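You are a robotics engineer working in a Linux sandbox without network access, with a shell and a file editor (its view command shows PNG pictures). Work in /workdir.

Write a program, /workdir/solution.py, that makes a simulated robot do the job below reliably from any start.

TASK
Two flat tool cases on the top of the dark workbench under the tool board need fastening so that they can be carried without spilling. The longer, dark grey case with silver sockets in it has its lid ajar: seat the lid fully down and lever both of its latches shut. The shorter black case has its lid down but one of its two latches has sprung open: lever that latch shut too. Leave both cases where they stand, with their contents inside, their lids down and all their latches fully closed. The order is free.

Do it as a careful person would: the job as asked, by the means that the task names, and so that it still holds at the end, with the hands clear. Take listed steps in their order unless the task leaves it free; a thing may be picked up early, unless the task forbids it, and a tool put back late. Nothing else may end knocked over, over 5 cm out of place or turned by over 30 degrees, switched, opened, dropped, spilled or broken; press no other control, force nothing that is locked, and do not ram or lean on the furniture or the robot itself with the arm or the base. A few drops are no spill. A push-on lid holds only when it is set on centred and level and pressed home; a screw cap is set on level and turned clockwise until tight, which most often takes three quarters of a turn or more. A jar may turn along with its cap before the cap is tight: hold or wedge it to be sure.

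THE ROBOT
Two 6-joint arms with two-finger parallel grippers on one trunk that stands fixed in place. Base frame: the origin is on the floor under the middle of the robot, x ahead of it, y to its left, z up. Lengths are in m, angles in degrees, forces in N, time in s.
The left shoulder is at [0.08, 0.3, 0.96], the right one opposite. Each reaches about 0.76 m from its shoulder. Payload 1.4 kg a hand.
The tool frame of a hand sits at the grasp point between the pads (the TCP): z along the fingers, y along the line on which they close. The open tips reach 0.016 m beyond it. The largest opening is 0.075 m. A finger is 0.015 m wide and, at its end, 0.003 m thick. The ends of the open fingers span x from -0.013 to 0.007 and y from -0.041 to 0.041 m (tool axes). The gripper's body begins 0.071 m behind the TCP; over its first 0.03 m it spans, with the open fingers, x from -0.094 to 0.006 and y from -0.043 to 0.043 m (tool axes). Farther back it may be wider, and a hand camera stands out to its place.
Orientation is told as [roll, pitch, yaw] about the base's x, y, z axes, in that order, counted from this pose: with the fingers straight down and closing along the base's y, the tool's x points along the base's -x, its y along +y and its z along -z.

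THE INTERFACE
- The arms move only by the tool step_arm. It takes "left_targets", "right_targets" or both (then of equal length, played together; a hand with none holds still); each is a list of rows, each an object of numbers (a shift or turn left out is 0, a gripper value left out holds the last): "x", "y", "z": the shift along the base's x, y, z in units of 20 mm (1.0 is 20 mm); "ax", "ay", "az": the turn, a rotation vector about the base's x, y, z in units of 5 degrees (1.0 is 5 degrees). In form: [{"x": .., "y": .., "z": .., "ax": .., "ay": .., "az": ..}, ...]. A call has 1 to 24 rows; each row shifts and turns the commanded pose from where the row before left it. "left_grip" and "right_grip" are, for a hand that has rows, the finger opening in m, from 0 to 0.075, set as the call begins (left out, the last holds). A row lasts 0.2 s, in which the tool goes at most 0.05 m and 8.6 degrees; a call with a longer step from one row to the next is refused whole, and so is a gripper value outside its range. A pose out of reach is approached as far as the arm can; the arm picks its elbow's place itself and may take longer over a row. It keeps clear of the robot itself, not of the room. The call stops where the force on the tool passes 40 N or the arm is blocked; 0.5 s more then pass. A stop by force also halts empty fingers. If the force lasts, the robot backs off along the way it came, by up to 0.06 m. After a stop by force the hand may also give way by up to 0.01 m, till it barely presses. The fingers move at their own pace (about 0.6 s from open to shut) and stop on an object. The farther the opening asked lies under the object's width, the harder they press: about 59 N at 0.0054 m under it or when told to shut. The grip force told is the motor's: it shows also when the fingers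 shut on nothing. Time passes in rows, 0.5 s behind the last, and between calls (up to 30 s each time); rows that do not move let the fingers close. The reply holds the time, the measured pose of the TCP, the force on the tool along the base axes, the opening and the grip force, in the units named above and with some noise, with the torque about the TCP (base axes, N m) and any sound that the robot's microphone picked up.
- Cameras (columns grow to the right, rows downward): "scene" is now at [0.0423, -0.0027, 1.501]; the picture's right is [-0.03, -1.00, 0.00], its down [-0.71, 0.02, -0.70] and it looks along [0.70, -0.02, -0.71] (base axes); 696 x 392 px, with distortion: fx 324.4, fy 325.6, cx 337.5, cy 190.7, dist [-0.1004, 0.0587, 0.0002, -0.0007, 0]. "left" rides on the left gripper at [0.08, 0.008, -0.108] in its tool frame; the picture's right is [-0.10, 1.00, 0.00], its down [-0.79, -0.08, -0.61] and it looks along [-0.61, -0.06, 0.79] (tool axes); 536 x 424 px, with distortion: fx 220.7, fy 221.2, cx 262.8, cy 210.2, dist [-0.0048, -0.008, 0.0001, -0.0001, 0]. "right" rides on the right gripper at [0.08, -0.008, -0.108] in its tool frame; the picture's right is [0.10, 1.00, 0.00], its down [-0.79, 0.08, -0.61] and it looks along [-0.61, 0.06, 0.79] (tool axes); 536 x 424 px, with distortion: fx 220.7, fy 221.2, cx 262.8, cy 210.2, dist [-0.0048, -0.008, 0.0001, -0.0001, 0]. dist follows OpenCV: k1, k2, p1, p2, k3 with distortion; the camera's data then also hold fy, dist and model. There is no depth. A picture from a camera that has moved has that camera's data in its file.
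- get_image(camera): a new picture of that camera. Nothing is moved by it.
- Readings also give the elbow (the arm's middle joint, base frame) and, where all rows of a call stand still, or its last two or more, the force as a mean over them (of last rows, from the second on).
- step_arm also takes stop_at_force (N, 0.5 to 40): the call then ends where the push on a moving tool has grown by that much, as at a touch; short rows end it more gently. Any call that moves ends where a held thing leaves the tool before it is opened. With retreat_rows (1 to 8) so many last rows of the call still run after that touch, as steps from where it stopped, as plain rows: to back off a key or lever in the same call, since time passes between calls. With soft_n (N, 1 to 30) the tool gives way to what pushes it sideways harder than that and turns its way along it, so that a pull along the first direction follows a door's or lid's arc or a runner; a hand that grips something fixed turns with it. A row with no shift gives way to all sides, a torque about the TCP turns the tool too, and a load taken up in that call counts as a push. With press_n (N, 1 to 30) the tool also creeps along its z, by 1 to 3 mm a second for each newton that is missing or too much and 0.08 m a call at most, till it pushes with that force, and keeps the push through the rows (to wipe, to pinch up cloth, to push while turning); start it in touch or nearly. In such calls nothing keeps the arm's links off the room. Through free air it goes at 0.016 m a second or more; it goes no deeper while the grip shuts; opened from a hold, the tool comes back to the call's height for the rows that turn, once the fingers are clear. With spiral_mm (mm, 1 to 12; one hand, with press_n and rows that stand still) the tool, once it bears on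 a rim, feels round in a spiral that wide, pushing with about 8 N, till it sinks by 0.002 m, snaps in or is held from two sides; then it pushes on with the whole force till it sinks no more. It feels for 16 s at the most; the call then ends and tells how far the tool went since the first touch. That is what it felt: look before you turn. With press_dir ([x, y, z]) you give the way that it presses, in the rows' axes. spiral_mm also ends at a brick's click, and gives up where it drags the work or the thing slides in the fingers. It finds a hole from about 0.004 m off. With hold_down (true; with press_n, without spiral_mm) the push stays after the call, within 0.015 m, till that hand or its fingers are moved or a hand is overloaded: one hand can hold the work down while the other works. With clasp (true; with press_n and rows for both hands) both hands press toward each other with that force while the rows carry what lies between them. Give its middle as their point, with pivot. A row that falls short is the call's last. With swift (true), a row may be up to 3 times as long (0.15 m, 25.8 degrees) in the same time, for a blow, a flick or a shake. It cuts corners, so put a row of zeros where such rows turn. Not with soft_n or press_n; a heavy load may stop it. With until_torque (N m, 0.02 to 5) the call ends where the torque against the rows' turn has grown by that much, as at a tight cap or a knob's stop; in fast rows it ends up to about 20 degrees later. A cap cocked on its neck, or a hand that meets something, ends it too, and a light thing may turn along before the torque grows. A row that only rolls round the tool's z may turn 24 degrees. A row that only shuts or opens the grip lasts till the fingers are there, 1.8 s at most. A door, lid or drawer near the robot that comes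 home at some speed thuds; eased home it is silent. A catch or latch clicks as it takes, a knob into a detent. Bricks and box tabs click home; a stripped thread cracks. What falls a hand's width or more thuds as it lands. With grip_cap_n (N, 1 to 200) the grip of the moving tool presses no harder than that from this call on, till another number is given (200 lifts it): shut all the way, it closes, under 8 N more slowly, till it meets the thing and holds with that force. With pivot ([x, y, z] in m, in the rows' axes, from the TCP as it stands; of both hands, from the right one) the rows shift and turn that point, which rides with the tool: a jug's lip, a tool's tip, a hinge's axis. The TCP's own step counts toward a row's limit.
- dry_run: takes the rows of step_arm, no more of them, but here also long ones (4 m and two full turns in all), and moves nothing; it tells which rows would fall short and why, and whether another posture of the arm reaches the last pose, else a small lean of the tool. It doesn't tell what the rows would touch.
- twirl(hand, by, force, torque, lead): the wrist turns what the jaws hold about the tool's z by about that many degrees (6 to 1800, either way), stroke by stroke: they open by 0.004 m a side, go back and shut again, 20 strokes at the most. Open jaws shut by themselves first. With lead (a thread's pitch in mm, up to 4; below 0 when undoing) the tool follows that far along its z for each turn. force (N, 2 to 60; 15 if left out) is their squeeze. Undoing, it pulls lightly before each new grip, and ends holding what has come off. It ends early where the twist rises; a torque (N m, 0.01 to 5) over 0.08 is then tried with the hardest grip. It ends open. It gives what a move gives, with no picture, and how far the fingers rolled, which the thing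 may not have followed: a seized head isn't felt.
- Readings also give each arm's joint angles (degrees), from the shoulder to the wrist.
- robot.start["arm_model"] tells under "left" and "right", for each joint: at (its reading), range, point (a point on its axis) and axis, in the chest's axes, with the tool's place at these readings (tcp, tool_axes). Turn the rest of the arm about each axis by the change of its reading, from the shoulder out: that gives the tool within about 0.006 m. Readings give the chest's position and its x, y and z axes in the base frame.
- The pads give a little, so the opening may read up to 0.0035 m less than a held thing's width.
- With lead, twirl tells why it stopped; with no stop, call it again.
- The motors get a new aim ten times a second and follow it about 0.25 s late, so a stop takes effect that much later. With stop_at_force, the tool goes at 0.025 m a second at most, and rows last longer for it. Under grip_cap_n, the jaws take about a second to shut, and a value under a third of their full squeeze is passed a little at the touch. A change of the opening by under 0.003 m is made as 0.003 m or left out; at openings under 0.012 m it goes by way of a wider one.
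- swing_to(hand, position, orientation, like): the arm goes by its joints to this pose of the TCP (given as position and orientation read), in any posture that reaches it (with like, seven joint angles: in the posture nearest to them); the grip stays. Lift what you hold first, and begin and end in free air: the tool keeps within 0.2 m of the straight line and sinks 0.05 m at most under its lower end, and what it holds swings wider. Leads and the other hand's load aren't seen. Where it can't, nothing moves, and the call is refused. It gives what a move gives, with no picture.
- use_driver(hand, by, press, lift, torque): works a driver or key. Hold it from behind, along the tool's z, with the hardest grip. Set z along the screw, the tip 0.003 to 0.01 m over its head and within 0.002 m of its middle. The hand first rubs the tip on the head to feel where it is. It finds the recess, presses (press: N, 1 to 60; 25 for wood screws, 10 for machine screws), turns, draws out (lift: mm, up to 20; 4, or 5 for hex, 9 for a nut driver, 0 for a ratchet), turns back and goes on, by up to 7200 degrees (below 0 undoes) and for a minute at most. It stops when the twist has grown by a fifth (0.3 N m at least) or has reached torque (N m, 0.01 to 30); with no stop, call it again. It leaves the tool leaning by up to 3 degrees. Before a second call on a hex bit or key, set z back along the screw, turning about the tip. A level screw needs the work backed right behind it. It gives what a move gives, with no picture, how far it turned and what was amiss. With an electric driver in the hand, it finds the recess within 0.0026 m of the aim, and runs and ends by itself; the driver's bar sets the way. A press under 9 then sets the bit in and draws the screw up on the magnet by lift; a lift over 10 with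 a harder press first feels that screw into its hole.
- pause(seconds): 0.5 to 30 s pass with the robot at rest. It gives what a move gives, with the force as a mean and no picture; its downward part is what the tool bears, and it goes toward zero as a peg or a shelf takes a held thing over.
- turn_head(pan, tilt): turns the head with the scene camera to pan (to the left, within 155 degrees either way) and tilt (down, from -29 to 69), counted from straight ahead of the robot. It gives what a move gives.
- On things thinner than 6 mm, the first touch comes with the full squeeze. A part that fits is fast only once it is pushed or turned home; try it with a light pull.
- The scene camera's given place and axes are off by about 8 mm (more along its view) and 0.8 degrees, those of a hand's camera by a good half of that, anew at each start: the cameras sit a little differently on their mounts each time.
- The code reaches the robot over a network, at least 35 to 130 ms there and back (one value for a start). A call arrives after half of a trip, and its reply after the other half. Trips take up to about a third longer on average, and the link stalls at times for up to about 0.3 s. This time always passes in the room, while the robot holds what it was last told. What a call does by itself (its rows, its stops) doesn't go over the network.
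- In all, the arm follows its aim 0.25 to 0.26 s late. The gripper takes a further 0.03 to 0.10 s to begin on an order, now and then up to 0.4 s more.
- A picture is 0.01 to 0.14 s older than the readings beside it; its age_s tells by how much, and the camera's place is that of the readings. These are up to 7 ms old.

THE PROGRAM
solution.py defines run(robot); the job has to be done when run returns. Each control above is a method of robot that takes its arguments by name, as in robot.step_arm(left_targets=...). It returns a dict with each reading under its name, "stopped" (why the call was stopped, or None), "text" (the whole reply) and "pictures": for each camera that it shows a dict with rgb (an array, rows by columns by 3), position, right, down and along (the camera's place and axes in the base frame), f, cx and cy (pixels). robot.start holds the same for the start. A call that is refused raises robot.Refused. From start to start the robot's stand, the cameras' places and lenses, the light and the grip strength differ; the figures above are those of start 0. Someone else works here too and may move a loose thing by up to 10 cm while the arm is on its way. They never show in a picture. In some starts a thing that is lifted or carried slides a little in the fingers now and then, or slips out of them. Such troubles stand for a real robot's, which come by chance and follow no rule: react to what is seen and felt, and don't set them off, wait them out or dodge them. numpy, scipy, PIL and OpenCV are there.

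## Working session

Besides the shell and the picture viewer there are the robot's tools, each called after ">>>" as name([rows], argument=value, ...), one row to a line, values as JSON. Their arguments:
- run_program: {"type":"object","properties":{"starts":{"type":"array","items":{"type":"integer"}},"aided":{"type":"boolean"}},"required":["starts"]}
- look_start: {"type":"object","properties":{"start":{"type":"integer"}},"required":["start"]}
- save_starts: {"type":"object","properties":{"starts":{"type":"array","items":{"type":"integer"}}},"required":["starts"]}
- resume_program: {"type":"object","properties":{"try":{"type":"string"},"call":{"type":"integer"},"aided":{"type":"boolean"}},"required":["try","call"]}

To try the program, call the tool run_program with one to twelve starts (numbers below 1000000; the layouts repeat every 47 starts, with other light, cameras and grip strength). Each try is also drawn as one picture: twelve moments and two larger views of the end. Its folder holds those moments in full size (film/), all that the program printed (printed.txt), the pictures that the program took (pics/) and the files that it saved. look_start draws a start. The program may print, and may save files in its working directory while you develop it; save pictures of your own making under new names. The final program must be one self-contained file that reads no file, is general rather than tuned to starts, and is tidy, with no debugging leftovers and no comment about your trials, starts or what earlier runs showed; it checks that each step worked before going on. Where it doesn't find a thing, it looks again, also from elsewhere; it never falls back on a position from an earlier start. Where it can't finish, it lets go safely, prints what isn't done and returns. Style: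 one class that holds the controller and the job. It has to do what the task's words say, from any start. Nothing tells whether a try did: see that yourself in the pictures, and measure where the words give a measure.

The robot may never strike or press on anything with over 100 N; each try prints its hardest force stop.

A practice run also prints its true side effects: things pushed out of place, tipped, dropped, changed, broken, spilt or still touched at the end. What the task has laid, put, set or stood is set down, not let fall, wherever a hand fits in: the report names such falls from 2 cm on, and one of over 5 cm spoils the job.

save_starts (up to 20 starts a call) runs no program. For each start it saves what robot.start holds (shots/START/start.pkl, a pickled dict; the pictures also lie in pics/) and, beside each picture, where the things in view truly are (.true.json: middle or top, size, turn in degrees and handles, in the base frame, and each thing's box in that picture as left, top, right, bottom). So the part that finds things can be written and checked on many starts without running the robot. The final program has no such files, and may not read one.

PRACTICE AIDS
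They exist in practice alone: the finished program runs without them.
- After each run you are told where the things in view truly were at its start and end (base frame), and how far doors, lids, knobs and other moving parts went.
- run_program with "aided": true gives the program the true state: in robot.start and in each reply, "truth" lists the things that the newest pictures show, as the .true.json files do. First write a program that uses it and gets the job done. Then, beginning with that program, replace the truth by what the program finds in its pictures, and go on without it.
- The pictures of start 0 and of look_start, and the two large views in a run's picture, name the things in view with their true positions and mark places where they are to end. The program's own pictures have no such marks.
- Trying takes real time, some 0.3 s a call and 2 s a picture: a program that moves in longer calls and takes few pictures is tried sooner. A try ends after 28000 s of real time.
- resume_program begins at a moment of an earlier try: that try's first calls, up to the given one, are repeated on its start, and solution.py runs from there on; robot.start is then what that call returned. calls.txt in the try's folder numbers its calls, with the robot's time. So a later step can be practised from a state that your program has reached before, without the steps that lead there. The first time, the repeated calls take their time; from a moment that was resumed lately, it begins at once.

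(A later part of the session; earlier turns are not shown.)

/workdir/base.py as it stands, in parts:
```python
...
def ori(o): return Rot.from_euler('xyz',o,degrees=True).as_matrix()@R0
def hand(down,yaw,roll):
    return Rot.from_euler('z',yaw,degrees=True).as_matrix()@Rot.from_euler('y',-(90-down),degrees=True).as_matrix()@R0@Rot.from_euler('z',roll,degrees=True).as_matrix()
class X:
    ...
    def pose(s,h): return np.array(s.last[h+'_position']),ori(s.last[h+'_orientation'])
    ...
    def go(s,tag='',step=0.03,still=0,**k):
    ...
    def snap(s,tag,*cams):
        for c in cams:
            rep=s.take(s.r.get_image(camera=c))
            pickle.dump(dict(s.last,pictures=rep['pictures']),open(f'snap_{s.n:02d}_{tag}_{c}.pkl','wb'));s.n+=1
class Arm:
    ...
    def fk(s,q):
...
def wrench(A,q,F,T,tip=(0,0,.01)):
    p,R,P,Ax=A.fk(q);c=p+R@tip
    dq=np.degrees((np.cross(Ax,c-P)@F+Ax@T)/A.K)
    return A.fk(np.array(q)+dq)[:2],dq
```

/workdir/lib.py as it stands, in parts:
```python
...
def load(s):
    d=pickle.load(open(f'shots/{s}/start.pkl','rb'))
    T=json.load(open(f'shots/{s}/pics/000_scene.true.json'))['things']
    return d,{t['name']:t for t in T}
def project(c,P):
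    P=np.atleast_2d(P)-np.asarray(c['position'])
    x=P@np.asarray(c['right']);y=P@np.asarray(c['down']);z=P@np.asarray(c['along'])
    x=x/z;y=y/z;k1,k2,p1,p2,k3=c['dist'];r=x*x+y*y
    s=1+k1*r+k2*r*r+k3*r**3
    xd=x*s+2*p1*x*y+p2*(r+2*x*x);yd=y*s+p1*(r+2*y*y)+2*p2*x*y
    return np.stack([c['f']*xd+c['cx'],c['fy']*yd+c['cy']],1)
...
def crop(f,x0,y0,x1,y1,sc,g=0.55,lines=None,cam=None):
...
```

>>> resume_program(try="runs/012_start0", call=20, aided=true)

```text
start 0: the program ran to its end; ended at 42 s after 11 calls; force stops 0; side effects: socket set case lid is still touched; socket set case latch1 is still touched; picture: runs/016_start0/film.png
truly, at the start (base frame, m): bit case left latch middle [0.564, -0.13, 1.087], turned to 80.0 degrees (shut 0.0, open 80.0); socket set case lid middle [0.646, 0.05, 1.136], turned to 29.7 degrees (shut 0.0, open 105.0); socket set case left latch middle [0.57, 0.146, 1.087], turned to 80.0 degrees (shut 0.0, open 80.0); socket set case right latch middle [0.57, -0.046, 1.087], turned to 80.0 degrees (shut 0.0, open 80.0); bit case right latch middle [0.576, -0.27, 1.105], turned to 0.0 degrees (shut 0.0, open 80.0); bit case middle [0.622, -0.2, 1.091], turned -90.0 degrees; quarter-inch socket middle [0.614, 0.155, 1.092], turned -90.0 degrees; bit case lid middle [0.623, -0.2, 1.116], turned to -0.0 degrees (shut 0.0, open 105.0); quarter-inch socket middle [0.614, 0.125, 1.092], turned -90.0 degrees; quarter-inch socket middle [0.614, 0.095, 1.092], turned -90.0 degrees; quarter-inch socket middle [0.614, 0.065, 1.092], turned -90.0 degrees; glove tub middle [0.7, 0.207, 0.665], turned -90.0 degrees; socket set case middle [0.632, 0.05, 1.089], turned -90.0 degrees; quarter-inch socket middle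 [0.614, 0.035, 1.092], turned -90.0 degrees; patch kit case right latch middle [0.718, 0.415, 1.1], turned to 0.0 degrees (shut 0.0, open 80.0); pannier bag middle [0.78, 0.387, 0.764], turned -90.0 degrees
truly, at the end (base frame, m): socket set case lid middle [0.633, 0.052, 1.115], turned to 0.0 degrees (shut 0.0, open 105.0); socket set case left latch middle [0.58, 0.149, 1.105], turned to 8.0 degrees (shut 0.0, open 80.0); socket set case right latch middle [0.567, -0.043, 1.087], turned to 80.0 degrees (shut 0.0, open 80.0); socket set case middle [0.631, 0.052, 1.089], turned -91.0 degrees; bit case lid middle [0.623, -0.2, 1.116], turned to -0.0 degrees (shut 0.0, open 105.0); bit case middle [0.622, -0.2, 1.091], turned -90.0 degrees; bit case right latch middle [0.576, -0.27, 1.105], turned to 0.0 degrees (shut 0.0, open 80.0); patch kit case right latch middle [0.718, 0.415, 1.1], turned to 0.0 degrees (shut 0.0, open 80.0); patch kit case lid middle [0.754, 0.458, 1.107], turned to -0.0 degrees (shut 0.0, open 105.0); patch kit case middle [0.752, 0.457, 1.087], turned -82.0 degrees; patch kit case left latch middle [0.708, 0.489, 1.1], turned to 0.0 degrees (shut 0.0, open 80.0); tyre glue bottle middle [0.98, 0.275, 1.117], turned -90.0 degrees; spoke box middle [0.78, 0.137, 0.728], turned -90.0 degrees; saddle bag middle [0.68, 0.579, 1.095], turned -80.0 degrees
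truly, parts that move: bit case left latch turns from 0 (shut) to 80 (open) degrees: 80 at the start, 80 to 80 on the way, 80 at the end; socket set case lid turns from 0 (shut) to 105 (open) degrees: 29.7 at the start, -0 to 29.7 on the way, 0 at the end; socket set case left latch turns from 0 (shut) to 80 (open) degrees: 80 at the start, 8 to 80 on the way, 8 at the end; socket set case right latch turns from 0 (shut) to 80 (open) degrees: 80 at the start, 80 to 80 on the way, 80 at the end; bit case right latch turns from 0 (shut) to 80 (open) degrees: 0 at the start, 0 to 0 on the way, 0 at the end; bit case lid turns from 0 (shut) to 105 (open) degrees: -0 at the start, -0 to -0 on the way, -0 at the end; patch kit case right latch turns from 0 (shut) to 80 (open) degrees: 0 at the start, 0 to 0 on the way, 0 at the end; patch kit case lid turns from 0 (shut) to 105 (open) degrees: -0 at the start, -0 to -0 on the way, -0 at the end
T0.4     l p[0.5665 0.1483 1.125 ] e[ 2. -1. 23.] r[-1.8 -4.3 -0.1] F[4.4, -3.1, 2.6] w0.0336  []  S[0.634, 0.051, 1.089]/-91.0/t0 S[0.0, 8.3, 80.0]
[ 0.   0.   0.   0.2 -0.1 -0.1 -0.1] [0.02, 0.06, 0.27]
T0.7     l p[0.5663 0.1481 1.125 ] e[ 3. -2. 33.] r[-2.6 -6.2 -0.2] F[5.1, -2.5, 3.3] w0.0336  []  S[0.634, 0.051, 1.089]/-91.0/t0 S[0.0, 8.3, 80.0]
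[ 0.  -0.1  0.   0.4 -0.4 -0.1 -0.1] [-0.02, -0.09, 0.19]
T1.0     l p[0.5662 0.1481 1.1247] e[ 5. -3. 42.] r[-3.4 -7.9 -0.3] F[6.3, -3.4, 3.8] w0.0336  []  S[0.634, 0.051, 1.089]/-91.0/t0 S[0.0, 8.3, 80.0]
[ 0.  -0.1  0.   0.4 -0.4 -0.2 -0.1] [0.0, -0.13, 0.32]
T1.3     l p[0.566  0.1482 1.124 ] e[ 7. -4. 50.] r[-4.2 -9.5 -0.3] F[4.0, -3.2, 2.6] w0.0336  []  S[0.634, 0.051, 1.089]/-91.0/t0 S[0.0, 8.3, 80.0]
[ 0.   0.   0.   0.4 -0.3 -0.2 -0.1] [-0.1, -0.23, 0.29]
T1.6     l p[0.5658 0.1479 1.1235] e[ 9. -5. 59.] r[ -5.  -11.3  -0.3] F[4.5, -2.2, 4.2] w0.0336  []  S[0.634, 0.051, 1.089]/-91.0/t0 S[0.0, 8.3, 80.0]
[ 0.   0.   0.   0.5 -0.2 -0.2  0. ] [-0.06, -0.22, 0.23]
T1.9     l p[0.5659 0.1482 1.1234] e[11. -6. 68.] r[ -5.7 -12.9  -0.4] F[8.4, -4.3, 6.0] w0.0336  []  S[0.633, 0.051, 1.089]/-91.0/t0 S[0.0, 8.3, 80.0]
[ 0.  -0.1  0.   0.4  0.  -0.3  0. ] [-0.07, -0.22, 0.31]
T2.2     l p[0.5648 0.1487 1.1226] e[13. -7. 76.] r[ -6.6 -14.2  -0.6] F[6.0, -3.4, 5.6] w0.0336  []  S[0.632, 0.051, 1.089]/-91.0/t0 S[0.0, 8.2, 80.0]
[-0.1 -0.4  0.   0.4  0.9 -0.5  0.2] [-0.1, -0.29, 0.21]
T2.5     l p[0.5643 0.1487 1.1216] e[15. -8. 84.] r[ -7.2 -15.8  -0.5] F[6.2, -3.0, 6.2] w0.0336  []  S[0.632, 0.051, 1.089]/-91.0/t0 S[0.0, 8.1, 80.0]
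[-0.1 -0.4  0.   0.4  1.2 -0.5  0.2] [-0.12, -0.21, 0.31]
T2.8     l p[0.5637 0.1489 1.1208] e[18. -9. 92.] r[ -8.  -17.2  -0.6] F[6.3, -2.8, 7.9] w0.0336  []  S[0.631, 0.052, 1.089]/-91.0/t0 S[0.0, 8.1, 80.0]
[-0.2 -0.6  0.   0.4  1.8 -0.7  0.4] [-0.11, -0.25, 0.32]
T3.1     l p[0.5632 0.1491 1.1205] e[ 21. -11. 100.] r[ -8.8 -18.8  -0.6] F[6.9, -4.3, 6.8] w0.0336  []  S[0.631, 0.052, 1.089]/-91.0/t0 S[0.0, 8.0, 80.0]
[-0.2 -0.7  0.   0.4  2.  -0.7  0.4] [-0.13, -0.32, 0.32]
```

```bash
cd /workdir; cat > /tmp/a.py <<'E'
import re,pickle,types
exec(open('base.py').read())
st=pickle.load(open('shots/0/start.pkl','rb'));rb=types.SimpleNamespace(start=st);A=Arm(rb,'left')
d=pickle.load(open('runs/012_start0/snap_01_pinched_left.pkl','rb'));q0=np.array(d['left_joint angles']);print(q0)
print(st['arm_model']['left'])
print(A.fk(q0)[2])
L=open('runs/016_start0/printed.txt').read().split('\n')
for i in range(0,20,2):
    t=float(L[i][1:4]);F=np.array(eval(re.search(r'F(\[.*?\])',L[i]).group(1)))
    a,b=L[i+1].split('] [');dq=np.array(a[1:].split(),float);T=np.array(eval('['+b))
    (p,R),dc=wrench(A,q0,np.array([0,0,-1]),np.array([0,t,0]))
    p,R,P,Ax=A.fk(q0+dq);tau=-(np.cross(Ax,p-P)@F+Ax@T)
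    print(t,tau.round(2),(np.radians(dc-dq)*np.array([80,80,0,80,10,10,10])).round(2))
E
python /tmp/a.py
```

```text
[ 23.9   6.9   0.  109.8 -27.8 113.6  -0.2]
{'at': [0.07, 26.65, 0.0, 93.1, 59.88, 89.92, -0.19], 'range': [[-148.0, 173.0], [-88.0, 118.0], [0.0, 0.0], [2.0, 175.0], [-88.0, 88.0], [2.0, 178.0], [-118.0, 118.0]], 'point': [[0.06, 0.3, -0.0409], [0.08, 0.2999, 0.0], [0.08, 0.2999, 0.0], [0.1984, 0.2998, 0.236], [0.4409, 0.2995, 0.1665], [0.4809, 0.2995, 0.0927], [0.4416, 0.2995, 0.0572]], 'axis': [[0.0, 0.0, -1.0], [0.0013, 1.0, 0.0], [0.0, 0.0, 0.0], [0.0013, 1.0, 0.0], [0.0013, 1.0, 0.0], [1.0, -0.0013, 0.0064], [-0.0064, 0.0014, 1.0]], 'slides': [False, False, False, False, False, False, False], 'tcp': [0.3984, 0.2995, -0.0741], 'tool_axes': [[-1.0, 0.0045, -0.0064], [0.0045, 1.0, -0.0014], [0.0064, -0.0014, -1.0]]}
[[0.0601 0.3    0.9188]
 [0.0784 0.2918 0.9597]
 [0.0784 0.2918 0.9597]
 [0.1073 0.279  1.2218]
 [0.3321 0.1794 1.1653]
 [0.3991 0.1498 1.2063]
 [0.4351 0.1493 1.1674]]
0.4 [-0.63  0.38 -0.    1.68  0.74  0.24 -0.11] [0.   0.88 0.   0.57 0.62 0.02 0.02]
0.7 [-0.3   0.82 -0.    2.2   1.06  0.23 -0.12] [0.   1.29 0.   0.56 0.95 0.02 0.02]
1.0 [-0.44  0.86 -0.    2.61  1.26  0.24 -0.14] [0.   1.57 0.   0.84 1.22 0.04 0.02]
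1.3 [-0.72  0.75 -0.    1.97  1.04  0.24 -0.23] [0.   1.7  0.   1.11 1.48 0.05 0.02]
1.6 [-0.2   1.53 -0.    2.71  1.38  0.13 -0.15] [0.   1.98 0.   1.25 1.73 0.05 0.01]
1.9 [-0.59  1.71 -0.    4.    1.98  0.4  -0.25] [0.   2.39 0.   1.66 1.97 0.07 0.01]
2.2 [-0.6   2.01 -0.    3.64  1.87  0.34 -0.24] [ 0.14  3.08  0.    1.93  2.09  0.11 -0.02]
2.5 [-0.27  2.25 -0.    3.87  1.95  0.18 -0.25] [ 0.14  3.36  0.    2.21  2.31  0.11 -0.02]
2.8 [-0.14  3.13 -0.    4.71  2.38  0.13 -0.23] [ 0.28  3.91  0.    2.48  2.48  0.15 -0.06]
3.1 [-0.81  2.46 -0.    4.38  2.26  0.37 -0.31] [ 0.28  4.33  0.    2.76  2.72  0.15 -0.05]
```

```bash
cd /workdir; cat > exp.py <<'E'
def run(robot):
    x=X(robot);A=Arm(robot,'left')
    x.cmd['left']=(x.pose('left')[0]+[.0044,-.0009,-.005],hand(0,0,0))
    q=x.last['left_joint angles']
    (p,R),dq=wrench(A,q,np.array([0,0,-5]),np.array([0,0,0]))
    x.go('load',left=(p+[.004,0,0],R),step=0.008,still=1)
    for g in (40,25,18,14,11,9,7,6,5,4,3,2,1):
        rep=x.go('g%d'%g,left=x.cmd['left'],left_grip=0.,grip_cap_n=g,still=5);print(rep['left_gripper_force'],rep['left_torque'])
        if x.pose('left')[0][2]<1.11: break
    x.snap('end','left')
E
cat base.py exp.py > solution.py
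```

```text
(no output)
```

>>> resume_program(try="runs/012_start0", call=20, aided=true)

```text
start 0: the program ran to its end; ended at 55 s after 15 calls; force stops 0; side effects: socket set case lid is still touched; socket set case latch1 is still touched; picture: runs/017_start0/film.png
truly, at the start (base frame, m): bit case left latch middle [0.564, -0.13, 1.087], turned to 80.0 degrees (shut 0.0, open 80.0); socket set case lid middle [0.646, 0.05, 1.136], turned to 29.7 degrees (shut 0.0, open 105.0); socket set case left latch middle [0.57, 0.146, 1.087], turned to 80.0 degrees (shut 0.0, open 80.0); socket set case right latch middle [0.57, -0.046, 1.087], turned to 80.0 degrees (shut 0.0, open 80.0); bit case right latch middle [0.576, -0.27, 1.105], turned to 0.0 degrees (shut 0.0, open 80.0); bit case middle [0.622, -0.2, 1.091], turned -90.0 degrees; quarter-inch socket middle [0.614, 0.155, 1.092], turned -90.0 degrees; bit case lid middle [0.623, -0.2, 1.116], turned to -0.0 degrees (shut 0.0, open 105.0); quarter-inch socket middle [0.614, 0.125, 1.092], turned -90.0 degrees; quarter-inch socket middle [0.614, 0.095, 1.092], turned -90.0 degrees; quarter-inch socket middle [0.614, 0.065, 1.092], turned -90.0 degrees; glove tub middle [0.7, 0.207, 0.665], turned -90.0 degrees; socket set case middle [0.632, 0.05, 1.089], turned -90.0 degrees; quarter-inch socket middle [0.614, 0.035, 1.092], turned -90.0 degrees; patch kit case right latch middle [0.718, 0.415, 1.1], turned to 0.0 degrees (shut 0.0, open 80.0); pannier bag middle [0.78, 0.387, 0.764], turned -90.0 degrees
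truly, at the end (base frame, m): socket set case lid middle [0.637, 0.051, 1.115], turned to -0.0 degrees (shut 0.0, open 105.0); socket set case left latch middle [0.584, 0.148, 1.105], turned to 8.2 degrees (shut 0.0, open 80.0); socket set case right latch middle [0.57, -0.044, 1.087], turned to 80.0 degrees (shut 0.0, open 80.0); socket set case middle [0.634, 0.051, 1.089], turned -91.0 degrees; bit case lid middle [0.623, -0.2, 1.116], turned to -0.0 degrees (shut 0.0, open 105.0); bit case middle [0.622, -0.2, 1.091], turned -90.0 degrees; bit case right latch middle [0.576, -0.27, 1.105], turned to 0.0 degrees (shut 0.0, open 80.0); patch kit case right latch middle [0.718, 0.415, 1.1], turned to 0.0 degrees (shut 0.0, open 80.0); patch kit case lid middle [0.754, 0.458, 1.107], turned to -0.0 degrees (shut 0.0, open 105.0); patch kit case middle [0.752, 0.457, 1.087], turned -82.0 degrees; patch kit case left latch middle [0.708, 0.489, 1.1], turned to 0.0 degrees (shut 0.0, open 80.0); tyre glue bottle middle [0.98, 0.275, 1.117], turned -90.0 degrees; spoke box middle [0.78, 0.137, 0.728], turned -90.0 degrees; saddle bag middle [0.68, 0.579, 1.095], turned -80.0 degrees
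truly, parts that move: bit case left latch turns from 0 (shut) to 80 (open) degrees: 80 at the start, 80 to 80 on the way, 80 at the end; socket set case lid turns from 0 (shut) to 105 (open) degrees: 29.7 at the start, 0 to 29.7 on the way, -0 at the end; socket set case left latch turns from 0 (shut) to 80 (open) degrees: 80 at the start, 8.2 to 80 on the way, 8.2 at the end; socket set case right latch turns from 0 (shut) to 80 (open) degrees: 80 at the start, 80 to 80 on the way, 80 at the end; bit case right latch turns from 0 (shut) to 80 (open) degrees: 0 at the start, 0 to 0 on the way, 0 at the end; bit case lid turns from 0 (shut) to 105 (open) degrees: -0 at the start, -0 to -0 on the way, -0 at the end; patch kit case right latch turns from 0 (shut) to 80 (open) degrees: 0 at the start, 0 to 0 on the way, 0 at the end; patch kit case lid turns from 0 (shut) to 105 (open) degrees: -0 at the start, -0 to -0 on the way, -0 at the end
load     l p[0.5669 0.1481 1.1232] e[ 2. -3. 54.] r[-4.  -9.1 -0.2] F[-2.1, 0.0, 3.8] w0.0336  []  S[0.634, 0.051, 1.089]/-91.0/t0 S[0.0, 8.3, 80.0]
g40      l p[0.5669 0.1481 1.1232] e[ 2. -3. 54.] r[-4.1 -9.1 -0.2] F[-3.3, -1.2, 4.8] w0.0339  []  S[0.634, 0.051, 1.089]/-91.0/t0 S[0.0, 8.3, 80.0]
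36.5 [-0.11, -0.05, 0.06]
g25      l p[0.5669 0.1482 1.1232] e[ 2. -3. 54.] r[-4.1 -9.1 -0.2] F[-2.6, -0.5, 4.4] w0.0339  []  S[0.634, 0.051, 1.089]/-91.0/t0 S[0.0, 8.3, 80.0]
24.8 [-0.09, -0.06, 0.06]
g18      l p[0.567  0.1482 1.1232] e[ 2. -3. 54.] r[-4.1 -9.1 -0.2] F[-1.7, 0.7, 3.3] w0.0339  []  S[0.634, 0.051, 1.089]/-91.0/t0 S[0.0, 8.3, 80.0]
18.1 [-0.12, -0.09, 0.07]
g14      l p[0.567  0.1482 1.1232] e[ 2. -3. 54.] r[-4.1 -9.1 -0.2] F[-2.2, -0.4, 3.8] w0.0339  []  S[0.634, 0.051, 1.089]/-91.0/t0 S[0.0, 8.3, 80.0]
18.3 [-0.1, -0.06, 0.11]
g11      l p[0.5671 0.1482 1.1232] e[ 2. -3. 54.] r[-4.  -9.1 -0.2] F[-3.0, -1.4, 4.4] w0.0342  []  S[0.634, 0.051, 1.089]/-91.0/t0 S[0.0, 8.3, 80.0]
12.2 [-0.08, -0.03, 0.11]
g9       l p[0.5671 0.1482 1.1232] e[ 2. -3. 54.] r[-4.1 -9.1 -0.3] F[-2.5, 0.5, 3.2] w0.0342  []  S[0.634, 0.051, 1.089]/-91.0/t0 S[0.0, 8.3, 80.0]
12.5 [-0.05, -0.04, 0.12]
g7       l p[0.5671 0.1482 1.1232] e[ 2. -3. 54.] r[-4.1 -9.1 -0.3] F[-0.3, -0.6, 3.7] w0.0342  []  S[0.634, 0.051, 1.089]/-91.0/t0 S[-0.0, 8.2, 80.0]
7.2 [-0.07, -0.06, 0.1]
g6       l p[0.5671 0.1482 1.1232] e[ 2. -3. 54.] r[-4.  -9.1 -0.2] F[-0.6, -0.7, 4.5] w0.0342  []  S[0.634, 0.051, 1.089]/-91.0/t0 S[-0.0, 8.2, 80.0]
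6.5 [-0.08, -0.06, 0.09]
g5       l p[0.5671 0.1483 1.1232] e[ 2. -3. 54.] r[-4.  -9.1 -0.2] F[-0.9, -1.2, 4.9] w0.0342  []  S[0.634, 0.051, 1.089]/-91.0/t0 S[-0.0, 8.2, 80.0]
6.7 [-0.05, -0.02, 0.12]
g4       l p[0.5672 0.1483 1.1232] e[ 2. -3. 54.] r[-4.  -9.1 -0.3] F[-2.0, -1.5, 3.9] w0.0342  []  S[0.634, 0.051, 1.089]/-91.0/t0 S[-0.0, 8.2, 80.0]
7.0 [-0.04, -0.02, 0.11]
g3       l p[0.5672 0.1483 1.1232] e[ 2. -3. 54.] r[-4.  -9.1 -0.3] F[-0.6, -1.3, 4.4] w0.0342  []  S[0.634, 0.051, 1.089]/-91.0/t0 S[-0.0, 8.2, 80.0]
7.0 [-0.07, 0.0, 0.1]
g2       l p[0.5672 0.1483 1.1232] e[ 2. -3. 54.] r[-4.  -9.1 -0.3] F[-1.1, -0.9, 4.2] w0.0342  []  S[0.634, 0.051, 1.089]/-91.0/t0 S[-0.0, 8.2, 80.0]
5.8 [-0.08, -0.03, 0.11]
g1       l p[0.5672 0.1483 1.1232] e[ 2. -3. 54.] r[-4.  -9.1 -0.3] F[0.0, -1.1, 5.1] w0.0342  []  S[0.634, 0.051, 1.089]/-91.0/t0 S[-0.0, 8.2, 80.0]
6.5 [-0.07, -0.03, 0.13]
```

```bash
cd /workdir; cat > /tmp/a.py <<'E'
import re,pickle,types,glob
exec(open('base.py').read())
st=pickle.load(open('shots/0/start.pkl','rb'));rb=types.SimpleNamespace(start=st);A=Arm(rb,'left')
for f in sorted(glob.glob('runs/01[0-7]*/snap*left.pkl')):
    d=pickle.load(open(f,'rb'));q=np.array(d['left_joint angles'])
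    p,R,P,Ax=A.fk(q)
    print(f[5:8],q,((p-d['left_position'])*1000).round(1),np.degrees(Rot.from_matrix(R@ori(d['left_orientation']).T).as_rotvec()).round(1))
E
python /tmp/a.py
```

```text
010 [  6.9  13.9   0.   64.2  40.5  60.8 -59.9] [ 0.1 -0.1 -0.8] [ 0.  0. -0.]
010 [  6.1  26.9   0.   39.3  57.5  50.5 -50.3] [0.2 0.1 0.2] [-0. -0. -0.]
010 [15.6 20.8  0.  44.4 55.4 89.3 -6.8] [-0.1  0.4 -0.4] [-0.  0.  0.]
010 [25.9 35.7  0.  15.5 73.9 97.7 -1.2] [ 0.2 -0.3 -1. ] [0.  0.1 0. ]
010 [ -4.9  17.7   0.   45.8  63.4  72.8 -19. ] [ 0.4 -0.2 -0.5] [ 0.  0. -0.]
010 [-19.5  37.7   0.   23.1  84.8  15.7 -54.5] [-0.1 -0.  -0.2] [-0.   0.1  0. ]
011 [  3.2   6.3   0.  111.2 -28.6  55.6   0.6] [-0.  -0.4 -0.5] [-0. -0. -0.]
011 [  5.2  12.1   0.  104.4 -27.4  57.6   0.7] [ 0.3  0.1 -0.2] [-0.   0.   0.1]
011 [  5.1  12.1   0.  104.3 -27.7  60.8   1. ] [-0.1  0.1  0.1] [-0.1 -0.1 -0. ]
011 [  1.7   3.3   0.  113.5 -27.2  55.6   0.8] [0.1 0.2 0.1] [-0.1  0.  -0. ]
012 [ 24.    6.9   0.  109.8 -27.8 113.8  -0.3] [-0.  -0.1 -0.1] [-0. -0. -0.]
012 [ 23.9   6.9   0.  109.8 -27.8 113.6  -0.2] [ 0. -0.  0.] [-0.1 -0.  -0. ]
012 [ 23.9   6.9   0.  110.6 -28.  113.3  -0.2] [ 0.1 -0.3 -1. ] [ 0.  0. -0.]
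013 [ 18.6   5.4   0.  109.5 -23.9  98.8   0.3] [-0.   0.2 -0.3] [-0.  0. -0.]
014 [ 31.5  10.1   0.  116.  -35.7 120.7 -89.5] [ 0.1 -0.2 -0.1] [-0.1 -0.1 -0. ]
014 [ 30.5  12.    0.  113.6 -35.4 119.8 -89.6] [-0.   0.1 -0.4] [ 0.1  0.1 -0. ]
015 [ 29.8  13.6   0.  112.3 -35.8 119.7 -89.6] [ 0.3  0.2 -0.7] [ 0. -0. -0.]
015 [ 29.7  14.1   0.  112.3 -38.1 119.1 -90.1] [-0.1  0.3  0.1] [-0.  -0.1  0.1]
015 [ 29.3  13.9   0.  113.3 -29.1 117.8 -90.6] [ 0.   0.3 -0.8] [ 0.1  0.1 -0. ]
016 [ 23.7   6.2   0.  110.2 -25.8 112.9   0.2] [0.3 0.4 0.1] [ 0. -0. -0.]
017 [ 23.8   7.    0.  109.9 -27.7 113.1  -0.2] [-0.1 -0.5  0.3] [-0.1 -0.  -0.1]
```

```bash
cd /workdir; cat > /tmp/a.py <<'E'
import re,pickle,types,glob
exec(open('base.py').read())
st=pickle.load(open('shots/0/start.pkl','rb'));rb=types.SimpleNamespace(start=st);A=Arm(rb,'left')
def ik(q,p,R):
    q=np.array(q,float)
    for _ in range(30):
        a,B,P,Ax=A.fk(q);J=np.vstack([np.cross(Ax,a-P).T,Ax.T])
        e=np.r_[p-a,Rot.from_matrix(R@B.T).as_rotvec()]
        q+=np.degrees(np.linalg.pinv(J)@e)
    return q
rows=[]
for run,f in(('012','runs/012_start0/snap_01_pinched_left.pkl'),('016','runs/012_start0/snap_01_pinched_left.pkl'),('015','runs/015_start0/snap_01_pinched_left.pkl')):
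    q0=np.array(pickle.load(open(f,'rb'))['left_joint angles'])
    L=open(f'runs/{run}_start0/printed.txt').read().split('\n')
    for i,l in enumerate(L):
        if not l.startswith('T'): continue
        t=float(l[1:4]);F=np.array(eval(re.search(r'F(\[.*?\])',l).group(1)))
        a,b=L[i+1].split('] [');dq=np.array(a[1:].split(),float);T=np.array(eval('['+b))
        fz={'012':min(5,7*t),'016':1,'015':min(2,3*t)}[run]
        (p,R),dc=wrench(A,q0,np.array([0,0,-fz]),np.array([0,t,0]))
        p,R,P,Ax=A.fk(q0+dq);tau=-(np.cross(Ax,p-P)@F+Ax@T)
        rows.append((np.radians(dc-dq),tau));print(run,t,(dc-dq).round(1)[[0,1,3,4,5,6]],tau.round(2)[[0,1,3,4,5,6]])
D=np.array([r[0] for r in rows]);T=np.array([r[1] for r in rows])
for j in(1,3,4):
    print(j,np.linalg.lstsq(np.c_[D[:,[1,3,4]],np.ones(len(D))],T[:,j],rcond=None)[:2])
E
python /tmp/a.py
```

```text
012 0.1 [ 0.   0.4 -0.1  2.2  0.1  0.1] [-1.08  0.36  1.82  0.76  0.44 -0.12]
012 0.2 [0.  0.6 0.  3.8 0.1 0.2] [-0.48 -0.41  0.92  0.44  0.28 -0.14]
012 0.3 [0.  1.  0.3 5.3 0.1 0.2] [-0.95  0.14  1.49  0.68  0.38 -0.21]
012 0.4 [0.  1.3 0.5 6.8 0.2 0.2] [-0.66  1.25  2.42  1.14  0.29 -0.11]
012 0.5 [0.  1.6 0.8 8.3 0.2 0.2] [-0.6   1.47  2.46  1.22  0.25 -0.18]
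012 0.6 [0.  1.9 1.1 9.6 0.3 0.1] [-0.08  1.11  1.93  0.98  0.01 -0.08]
012 0.7 [ 0.   2.3  1.4 11.1  0.3  0.1] [-0.25  2.4   3.42  1.67  0.16 -0.15]
012 0.8 [ 0.   2.4  1.5 11.7  0.4  0.1] [-0.82  1.99  2.85  1.42  0.24 -0.14]
012 0.9 [ 0.   2.4  1.6 12.   0.4  0.1] [-1.13  2.8   3.84  1.92  0.43 -0.22]
012 1.0 [ 0.   2.5  1.6 12.5  0.4  0. ] [-0.81  2.67  3.64  1.81  0.25 -0.14]
012 1.1 [ 0.   2.6  1.6 12.8  0.4  0. ] [-0.71  2.94  3.98  2.    0.29 -0.19]
012 1.2 [ 0.   2.6  1.7 13.3  0.4  0. ] [-0.68  2.75  3.77  1.9   0.27 -0.2 ]
016 0.4 [0.  0.6 0.4 3.5 0.1 0.1] [-0.63  0.38  1.68  0.74  0.24 -0.11]
016 0.7 [0.  0.9 0.4 5.4 0.1 0.1] [-0.3   0.82  2.2   1.06  0.23 -0.12]
016 1.0 [0.  1.1 0.6 7.  0.3 0.1] [-0.44  0.86  2.61  1.26  0.24 -0.14]
016 1.3 [0.  1.2 0.8 8.5 0.3 0.1] [-0.72  0.75  1.97  1.04  0.24 -0.23]
016 1.6 [0.  1.4 0.9 9.9 0.3 0. ] [-0.2   1.53  2.71  1.38  0.13 -0.15]
016 1.9 [ 0.   1.7  1.2 11.3  0.4  0.1] [-0.59  1.71  4.    1.98  0.4  -0.25]
016 2.2 [ 0.1  2.2  1.4 12.   0.6 -0.1] [-0.6   2.01  3.64  1.87  0.34 -0.24]
016 2.5 [ 0.1  2.4  1.6 13.2  0.6 -0.1] [-0.27  2.25  3.87  1.95  0.18 -0.25]
016 2.8 [ 0.2  2.8  1.8 14.2  0.8 -0.3] [-0.14  3.13  4.71  2.38  0.13 -0.23]
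016 3.1 [ 0.2  3.1  2.  15.6  0.8 -0.3] [-0.81  2.46  4.38  2.26  0.37 -0.31]
015 0.2 [ 0.1  0.4 -0.5 -0.1  0.7  0.2] [-1.07 -1.33  0.09 -0.18  0.67 -0.06]
015 0.4 [ 0.3  0.8 -0.2 -0.6  0.9  0. ] [-0.26 -0.51  0.12 -0.    0.24 -0.08]
015 0.6 [ 0.2  1.  -0.2 -0.5  0.9  0.1] [-0.31 -0.07  0.42  0.12  0.26  0.03]
015 0.8 [ 0.3  1.2 -0.2 -0.5  0.9 -0. ] [-0.23 -0.15  0.25  0.09  0.17  0.02]
015 1.0 [ 0.2  1.3 -0.   0.2  0.9  0.1] [-0.59  0.44  0.48  0.18  0.13  0.03]
015 1.2 [0.3 1.5 0.1 1.1 1.  0.1] [-0.7   0.73  0.98  0.37  0.2   0.11]
015 1.4 [0.3 1.6 0.2 2.  1.  0.2] [-0.58  1.03  1.2   0.52  0.15  0.11]
015 1.6 [0.3 1.7 0.3 2.9 1.1 0.4] [-0.52  1.04  1.26  0.59  0.13  0.03]
015 1.8 [0.3 1.8 0.4 3.8 1.1 0.5] [-0.51  1.2   1.31  0.63  0.13  0.04]
015 2.0 [0.3 2.  0.7 4.5 1.2 0.7] [-0.42  1.52  1.92  0.86  0.19  0.12]
015 2.2 [0.3 2.2 0.8 5.3 1.2 0.7] [-0.94  1.36  1.74  0.8   0.36  0.09]
015 2.4 [0.4 2.4 1.1 5.6 1.4 0.9] [-0.44  1.77  2.01  0.94  0.26  0.11]
015 2.6 [0.4 2.5 1.2 6.3 1.6 1.2] [-0.15  2.41  2.37  1.13 -0.01  0.13]
1 (array([24.6526, 77.0255, -2.143 , -0.2331]), array([3.7645]))
3 (array([-12.8142,  45.5922,  10.0292,   0.8073]), array([4.512]))
4 (array([-5.343 , 20.4027,  5.7544,  0.2785]), array([0.9947]))
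```

```bash
cd /workdir; cat > exp.py <<'E'
def run(robot):
    x=X(robot);A=Arm(robot,'left')
    x.cmd['left']=(x.pose('left')[0]+[.0044,-.0009,-.005],hand(0,0,0))
    q=x.last['left_joint angles'];p0,R0_=x.pose('left')
    (p,R),dq=wrench(A,q,np.array([0,0,-3]),np.array([0,1.5,0]))
    x.go('load',left=(p,R),step=0.008,still=1)
    piv=p0+[.018,0,-.015]
    for a in range(2,22,2):
        r=Rot.from_euler('y',a,degrees=True).as_matrix()
        rep=x.go('a%d'%a,left=(piv+r@(p-piv),r@R),step=0.005,still=1);print(np.round(np.array(rep['left_joint angles'])-q,1),rep['left_torque'],rep['left_orientation'])
        if 'click' in rep['text'] or rep['stopped']: break
    x.snap('twisted','left')
E
cat base.py exp.py > solution.py
```

```text
(no output)
```

>>> resume_program(try="runs/012_start0", call=20, aided=true)

```text
start 0: the program ran to its end; ended at 43 s after 12 calls; force stops 0; side effects: socket set case lid is still touched; socket set case latch1 is still touched; picture: runs/018_start0/film.png
truly, at the start (base frame, m): bit case left latch middle [0.564, -0.13, 1.087], turned to 80.0 degrees (shut 0.0, open 80.0); socket set case lid middle [0.646, 0.05, 1.136], turned to 29.7 degrees (shut 0.0, open 105.0); socket set case left latch middle [0.57, 0.146, 1.087], turned to 80.0 degrees (shut 0.0, open 80.0); socket set case right latch middle [0.57, -0.046, 1.087], turned to 80.0 degrees (shut 0.0, open 80.0); bit case right latch middle [0.576, -0.27, 1.105], turned to 0.0 degrees (shut 0.0, open 80.0); bit case middle [0.622, -0.2, 1.091], turned -90.0 degrees; quarter-inch socket middle [0.614, 0.155, 1.092], turned -90.0 degrees; bit case lid middle [0.623, -0.2, 1.116], turned to -0.0 degrees (shut 0.0, open 105.0); quarter-inch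 socket middle [0.614, 0.125, 1.092], turned -90.0 degrees; quarter-inch socket middle [0.614, 0.095, 1.092], turned -90.0 degrees; quarter-inch socket middle [0.614, 0.065, 1.092], turned -90.0 degrees; glove tub middle [0.7, 0.207, 0.665], turned -90.0 degrees; socket set case middle [0.632, 0.05, 1.089], turned -90.0 degrees; quarter-inch socket middle [0.614, 0.035, 1.092], turned -90.0 degrees; patch kit case right latch middle [0.718, 0.415, 1.1], turned to 0.0 degrees (shut 0.0, open 80.0); pannier bag middle [0.78, 0.387, 0.764], turned -90.0 degrees
truly, at the end (base frame, m): socket set case lid middle [0.624, 0.054, 1.115], turned to -0.0 degrees (shut 0.0, open 105.0); socket set case left latch middle [0.571, 0.15, 1.105], turned to 6.6 degrees (shut 0.0, open 80.0); socket set case right latch middle [0.559, -0.042, 1.087], turned to 80.0 degrees (shut 0.0, open 80.0); socket set case middle [0.622, 0.054, 1.089], turned -90.0 degrees; bit case lid middle [0.623, -0.2, 1.116], turned to -0.0 degrees (shut 0.0, open 105.0); bit case middle [0.622, -0.2, 1.091], turned -90.0 degrees; bit case right latch middle [0.576, -0.27, 1.105], turned to 0.0 degrees (shut 0.0, open 80.0); patch kit case right latch middle [0.718, 0.415, 1.1], turned to 0.0 degrees (shut 0.0, open 80.0); patch kit case lid middle [0.754, 0.458, 1.107], turned to -0.0 degrees (shut 0.0, open 105.0); patch kit case middle [0.752, 0.457, 1.087], turned -82.0 degrees; patch kit case left latch middle [0.708, 0.489, 1.1], turned to 0.0 degrees (shut 0.0, open 80.0); tyre glue bottle middle [0.98, 0.275, 1.117], turned -90.0 degrees; saddle bag middle [0.68, 0.579, 1.095], turned -80.0 degrees; spoke box middle [0.78, 0.137, 0.728], turned -90.0 degrees
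truly, parts that move: bit case left latch turns from 0 (shut) to 80 (open) degrees: 80 at the start, 80 to 80 on the way, 80 at the end; socket set case lid turns from 0 (shut) to 105 (open) degrees: 29.7 at the start, 0 to 29.7 on the way, -0 at the end; socket set case left latch turns from 0 (shut) to 80 (open) degrees: 80 at the start, 6.2 to 80 on the way, 6.6 at the end; socket set case right latch turns from 0 (shut) to 80 (open) degrees: 80 at the start, 80 to 80 on the way, 80 at the end; bit case right latch turns from 0 (shut) to 80 (open) degrees: 0 at the start, 0 to 0 on the way, 0 at the end; bit case lid turns from 0 (shut) to 105 (open) degrees: -0 at the start, -0 to -0 on the way, -0 at the end; patch kit case right latch turns from 0 (shut) to 80 (open) degrees: 0 at the start, 0 to 0 on the way, 0 at the end; patch kit case lid turns from 0 (shut) to 105 (open) degrees: -0 at the start, -0 to -0 on the way, -0 at the end
load     l p[0.5661 0.1479 1.1224] e[13. -7. 77.] r[ -6.3 -13.9  -0.3] F[5.5, -2.2, 5.0] w0.0336  []  S[0.634, 0.051, 1.089]/-91.0/t0 S[0.0, 8.3, 80.0]
a2       l p[0.5651 0.1482 1.1225] e[14. -6. 76.] r[ -6.4 -14.2  -0.3] F[4.0, -2.9, 4.9] w0.0336  []  S[0.632, 0.051, 1.089]/-91.0/t0 S[-0.0, 7.7, 80.0]
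[-0.1 -0.3  0.  -1.2  4.1 -0.5  0.9] [-0.12, -0.29, 0.21] [-7.3, -88.6, 6.6]
a4       l p[0.5647 0.1476 1.1231] e[16. -7. 75.] r[ -6.7 -14.2   0. ] F[4.9, -1.6, 3.5] w0.0336  []  S[0.632, 0.051, 1.089]/-91.0/t0 S[-0.0, 7.2, 80.0]
[-0.1 -0.3  0.  -3.3  8.4 -0.6  2.1] [-0.11, -0.32, 0.15] [-7.5, -86.6, 6.8]
a6       l p[0.5635 0.148  1.123 ] e[17. -7. 74.] r[ -6.9 -14.3   0.3] F[4.1, -0.5, 2.2] w0.0336  []  S[0.63, 0.052, 1.089]/-91.0/t0 S[-0.0, 6.9, 80.0]
[-0.3 -0.5  0.  -5.  12.4 -0.8  3.1] [-0.13, -0.38, 0.26] [-7.2, -84.6, 6.5]
a8       l p[0.5619 0.1477 1.1235] e[18. -7. 73.] r[ -7.  -14.3   0.6] F[3.7, -0.8, 3.8] w0.0336  []  S[0.629, 0.052, 1.089]/-91.0/t0 S[-0.0, 6.7, 80.0]
[-0.3 -0.5  0.  -7.  16.5 -0.9  4.2] [-0.2, -0.35, 0.3] [-6.8, -82.6, 6.2]
a10      l p[0.5607 0.1484 1.1238] e[18. -6. 72.] r[ -7.2 -14.5   0.9] F[1.9, -2.2, 3.5] w0.0336  []  S[0.627, 0.053, 1.089]/-90.0/t0 S[-0.0, 6.5, 80.0]
[-0.4 -0.5  0.  -8.8 20.3 -1.1  5.1] [-0.22, -0.36, 0.27] [-6.7, -80.8, 6.1]
a12      l p[0.5583 0.1482 1.1241] e[18. -6. 70.] r[ -7.2 -14.2   0.8] F[-0.8, -1.3, 2.9] w0.0336  []  S[0.624, 0.053, 1.089]/-91.0/t0 S[-0.0, 6.3, 80.0]
[ -0.6  -0.3   0.  -11.3  25.1  -1.7   6.1] [-0.33, -0.36, 0.12] [-5.8, -78.5, 4.9]
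a14      l p[0.5578 0.1486 1.1245] e[19. -6. 69.] r[ -7.3 -14.2   1.2] F[1.4, -0.2, 1.8] w0.0336  []  S[0.623, 0.053, 1.089]/-91.0/t0 S[-0.0, 6.2, 80.0]
[ -0.8   0.2   0.  -13.8  29.1  -2.1   6.9] [-0.3, -0.38, 0.29] [-5.4, -76.5, 4.6]
a16      l p[0.5567 0.1487 1.1246] e[20. -6. 68.] r[ -7.2 -14.    1.4] F[0.3, 0.1, 2.1] w0.0336  []  S[0.622, 0.054, 1.089]/-90.0/t0 S[-0.0, 6.2, 80.0]
[ -0.9   0.8   0.  -16.2  33.2  -2.5   7.7] [-0.39, -0.4, 0.26] [-4.6, -74.4, 3.8]
a18      l p[0.5565 0.1489 1.1248] e[22. -6. 66.] r[ -7.1 -14.1   1.5] F[0.3, -0.7, 2.5] w0.0336  []  S[0.622, 0.054, 1.089]/-90.0/t0 S[-0.0, 6.5, 80.0]
[ -1.1   1.6   0.  -18.9  37.   -2.9   8.3] [-0.29, -0.38, 0.32] [-4.0, -72.5, 3.1]
a20      l p[0.5562 0.1482 1.125 ] e[23. -6. 64.] r[ -6.8 -13.9   1.8] F[-0.1, -0.6, 1.4] w0.0336  []  S[0.622, 0.054, 1.089]/-90.0/t0 S[-0.0, 6.6, 80.0]
[ -1.2   2.8   0.  -22.3  41.6  -3.3   8.9] [-0.35, -0.4, 0.25] [-3.1, -70.3, 2.3]
```

```bash
cd /workdir; cat > fit0.py <<'E'
import numpy as np,cv2,pickle
from scipy.spatial.transform import Rotation as Rot
from scipy.ndimage import map_coordinates
from lib import *
np.set_printoptions(precision=4,suppress=True,linewidth=200)
def Ry(a): return Rot.from_euler('y',a,degrees=True).as_matrix()
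def Rz(a): return Rot.from_euler('z',a,degrees=True).as_matrix()
G=dict(H=50.,hb=29.,tb=7.,tw=7.,rl=5.,rb=2.5,w=34.,f=8.5,t=3.,z0=0.,z1=32.,hk=1.5,hz=27.5,rp=.7,px=3.,pz=14.,edge=15.,ts=14.,ov=0.)
def box(lo,hi,r,tag,R=np.eye(3),o=(0,0,0)):
    lo=np.array(lo,float);hi=np.array(hi,float)
    return (np.array(o)+R@(lo+hi)/2)/1000,(hi-lo)/2000,R,r/1000,tag
def model(g,L,D,lid,lat):
    l=L/2;B=[box((0,-l,0),(D,l,g['tb']),g['rb'],'base'),
      box((0,-l,g['tb']),(g['tw'],l,g['hb']),g['rb'],'front'),box((D-g['tw'],-l,g['tb']),(D,l,g['hb']),g['rb'],'rear'),
      box((g['tw'],l-g['tw'],g['tb']),(D-g['tw'],l,g['hb']),g['rb'],'end'),box((g['tw'],-l,g['tb']),(D-g['tw'],-l+g['tw'],g['hb']),g['rb'],'end'),
      box((-D-g['ov'],-l-g['ov'],0),(0,l+g['ov'],g['H']-g['hb']),g['rl'],'lid',Ry(lid),(D,0,g['hb']))]
    for s,a in zip((1,-1),lat):
        o=(-g['px'],s*.37*L,g['pz']);w=g['w']/2
        B+=[box((-g['f'],-w,g['z0']),(-g['f']+g['t'],w,g['z1']),g['rp'],'plate',Ry(-a),o),
            box((-g['f']+g['t'],-w,g['hz']),(-g['hk'],w,g['z1']),g['rp'],'hook',Ry(-a),o)]
    return B
def edges(B,eye,step=0.002):
    P=[];T=[];tag=[];ids=[]
    for bi,(c,h,R,r,t) in enumerate(B):
        e=R.T@(eye-c)
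        for a in range(3):
            b,d=(a+1)%3,(a+2)%3
            for sb in(-1,1):
                for sd in(-1,1):
                    p=np.zeros(3);p[b]=sb*(h[b]-r);p[d]=sd*(h[d]-r)
                    v=e-p;v[a]=0
                    fb,fd=sb*v[b]>r,sd*v[d]>r
                    if not(fb or fd): continue
                    n=np.zeros(3)
                    if fb and fd:
                        if r>.0012: continue
                        n[b],n[d]=sb*.707,sd*.707
                    else:
                        dist=np.linalg.norm(v);u=v/dist;w=np.zeros(3);w[b],w[d]=-u[d],u[b]
                        if w[b]*sb+w[d]*sd<0: w=-w
                        n=u*r/dist+w*np.sqrt(1-(r/dist)**2)
                    k=max(1,int(2*(h[a]-r)/step));s=((np.arange(k)+.5)/k*2-1)*(h[a]-r)
                    Q=np.tile(p+n*r,(k,1));Q[:,a]=s
                    P.append(Q@R.T+c);T.append(np.tile(R[:,a],(k,1)));tag+=[t]*k;ids+=[(bi,a,sb,sd)]*k
    P=np.vstack(P);T=np.vstack(T);ok=np.ones(len(P),bool)
    for c,h,R,r,t in B:
        o=R.T@(eye-c);d=(P-eye)@R;hh=h-r*.35-.0002
        with np.errstate(divide='ignore',invalid='ignore'):
            t0=(-hh-o)/d;t1=(hh-o)/d
        tn=np.minimum(t0,t1).max(1);tf=np.maximum(t0,t1).min(1)
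        ok&=~((tn<tf)&(tn<1)&(tf>0))
    return P[ok],T[ok],np.array(tag)[ok],np.array(ids)[ok]
def relcam(c,o,R):
    "camera in the frame with origin o and axes R"
    return dict(c,position=R.T@(np.array(c['position'])-o),right=R.T@c['right'],down=R.T@c['down'],along=R.T@c['along'])
def moved(c,x,about):
    R=Rot.from_rotvec(x[3:]).as_matrix()
    return dict(c,position=R@(c['position']-about)+about+x[:3],right=R@c['right'],down=R@c['down'],along=R@c['along'])
def overlay(c,B,x0,y0,x1,y1,sc,g=.45):
    im=crop(c,x0,y0,x1,y1,sc,g=g);P,T,tag,ids=edges(B,c['position'],0.0012)
    ok=(P-c['position'])@c['along']>.02
    uv=project(c,P[ok])
    for (u,v),t in zip(uv,tag[ok]):
        cv2.circle(im,(int((u-x0+.5)*sc),int((v-y0+.5)*sc)),1,dict(plate=(0,0,255),hook=(255,0,255),lid=(255,128,0)).get(t,(0,200,0)),-1)
    return im
def pnp(c,pairs,about):
    from scipy.optimize import least_squares
    P=np.array([p for p,u in pairs])/1000;U=np.array([u for p,u in pairs],float)
    f=lambda x:np.r_[(project(moved(c,x,about),P)-U).ravel(),x[:3]/.02,x[3:]/.06]
    r=least_squares(f,np.zeros(6),x_scale=.01);return moved(c,r.x,about),r
E
python -c "
from lib import *
ims=[crop('runs/014_start0/snap_01_b_left.pkl',195,95,295,225,8,g=.45),crop('runs/010_start0/snap_03_s2_right.pkl',290,35,390,165,8,g=.45)]
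cv2.imwrite('v/a.png',np.hstack(ims))"; python - <<'E'
import pickle
d=pickle.load(open('/workdir/runs/014_start0/snap_01_b_left.pkl','rb'))
print(d.keys());c=d['pictures']['left'];print({k:v for k,v in c.items() if k!='rgb'})
for t in d['truth']: print(t)
E
```

```text
dict_keys(['stopped', 'text', 'time', 'left_position', 'left_orientation', 'left_contact_force', 'left_torque', 'left_gripper_width', 'left_gripper_force', 'left_joint angles', 'left_elbow', 'right_position', 'right_orientation', 'right_contact_force', 'right_torque', 'right_gripper_width', 'right_gripper_force', 'right_joint angles', 'right_elbow', "left joints allow a turn about the tool's z of", 'chest position', 'chest axes', 'head pan, tilt', 'truth', 'pictures', 'arm_model', 'taken'])
{'position': array([0.45  , 0.2283, 1.1311]), 'right': array([ 0.001 , -0.0913,  0.9958]), 'down': array([-0.6217, -0.7801, -0.0709]), 'along': array([ 0.7833, -0.619 , -0.0575]), 'f': 220.7, 'cx': 262.8, 'cy': 210.2, 'fy': 221.2, 'dist': array([-0.0048, -0.008 ,  0.0001, -0.0001,  0.    ]), 'model': 'radial', 'age_s': 0.044}
{'name': 'socket set case lid', 'centre': [0.636, 0.051, 1.115], 'handles': [[0.592, 0.051, 1.115]], 'moves': 'turns', 'axis': [0.01, 1.0, 0.0], 'pivot': [0.682, 0.05, 1.104], 'now': -0.0, 'shut_open': [0.0, 105.0]}
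{'name': 'socket set case left latch', 'centre': [0.583, 0.147, 1.105], 'handles': [[0.581, 0.147, 1.115]], 'moves': 'turns', 'axis': [-0.01, -1.0, 0.0], 'pivot': [0.59, 0.147, 1.089], 'now': 8.3, 'shut_open': [0.0, 80.0]}
{'name': 'socket set case right latch', 'centre': [0.57, -0.045, 1.087], 'handles': [[0.56, -0.045, 1.089]], 'moves': 'turns', 'axis': [-0.01, -1.0, 0.0], 'pivot': [0.588, -0.045, 1.089], 'now': 80.0, 'shut_open': [0.0, 80.0]}
{'name': 'quarter-inch socket', 'centre': [0.616, 0.156, 1.092], 'size': [0.02, 0.02, 0.02], 'yaw': -91.0, 'tilt': 0, 'foot_top_z': [1.082, 1.102]}
{'name': 'socket set case', 'centre': [0.634, 0.051, 1.089], 'size': [0.26, 0.096, 0.029], 'yaw': -91.0, 'tilt': 0, 'foot_top_z': [1.075, 1.104]}
{'name': 'quarter-inch socket', 'centre': [0.616, 0.066, 1.092], 'size': [0.02, 0.02, 0.02], 'yaw': -91.0, 'tilt': 0, 'foot_top_z': [1.082, 1.102]}
{'name': 'quarter-inch socket', 'centre': [0.616, 0.096, 1.092], 'size': [0.02, 0.02, 0.02], 'yaw': -91.0, 'tilt': 0, 'foot_top_z': [1.082, 1.102]}
{'name': 'bit case lid', 'centre': [0.623, -0.2, 1.116], 'handles': [[0.583, -0.2, 1.115]], 'moves': 'turns', 'axis': [0.0, 1.0, 0.0], 'pivot': [0.664, -0.2, 1.108], 'now': -0.0, 'shut_open': [0.0, 105.0]}
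{'name': 'bit case', 'centre': [0.622, -0.2, 1.091], 'size': [0.19, 0.086, 0.029], 'yaw': -90.0, 'tilt': 2, 'foot_top_z': [1.075, 1.107]}
{'name': 'bit case right latch', 'centre': [0.576, -0.27, 1.105], 'handles': [[0.575, -0.27, 1.116]], 'moves': 'turns', 'axis': [0.0, -1.0, 0.0], 'pivot': [0.582, -0.27, 1.089], 'now': 0.0, 'shut_open': [0.0, 80.0]}
{'name': 'patch kit case right latch', 'centre': [0.718, 0.415, 1.1], 'handles': [[0.718, 0.415, 1.11]], 'moves': 'turns', 'axis': [0.14, -0.99, 0.0], 'pivot': [0.723, 0.416, 1.083], 'now': 0.0, 'shut_open': [0.0, 80.0]}
{'name': 'patch kit case lid', 'centre': [0.754, 0.458, 1.107], 'handles': [[0.721, 0.453, 1.107]], 'moves': 'turns', 'axis': [-0.14, 0.99, 0.0], 'pivot': [0.79, 0.463, 1.098], 'now': -0.0, 'shut_open': [0.0, 105.0]}
{'name': 'patch kit case', 'centre': [0.752, 0.457, 1.087], 'size': [0.1, 0.076, 0.023], 'yaw': -82.0, 'tilt': 0, 'foot_top_z': [1.075, 1.098]}
{'name': 'patch kit case left latch', 'centre': [0.708, 0.489, 1.1], 'handles': [[0.707, 0.489, 1.11]], 'moves': 'turns', 'axis': [0.14, -0.99, 0.0], 'pivot': [0.712, 0.489, 1.083], 'now': 0.0, 'shut_open': [0.0, 80.0]}
{'name': 'tyre glue bottle', 'centre': [0.98, 0.275, 1.117], 'size': [0.03, 0.03, 0.085], 'yaw': -90.0, 'tilt': 0, 'foot_top_z': [1.075, 1.16]}
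{'name': 'spoke box', 'centre': [0.78, 0.137, 0.728], 'size': [0.044, 0.2, 0.185], 'yaw': -90.0, 'tilt': 0, 'foot_top_z': [0.635, 0.82]}
```

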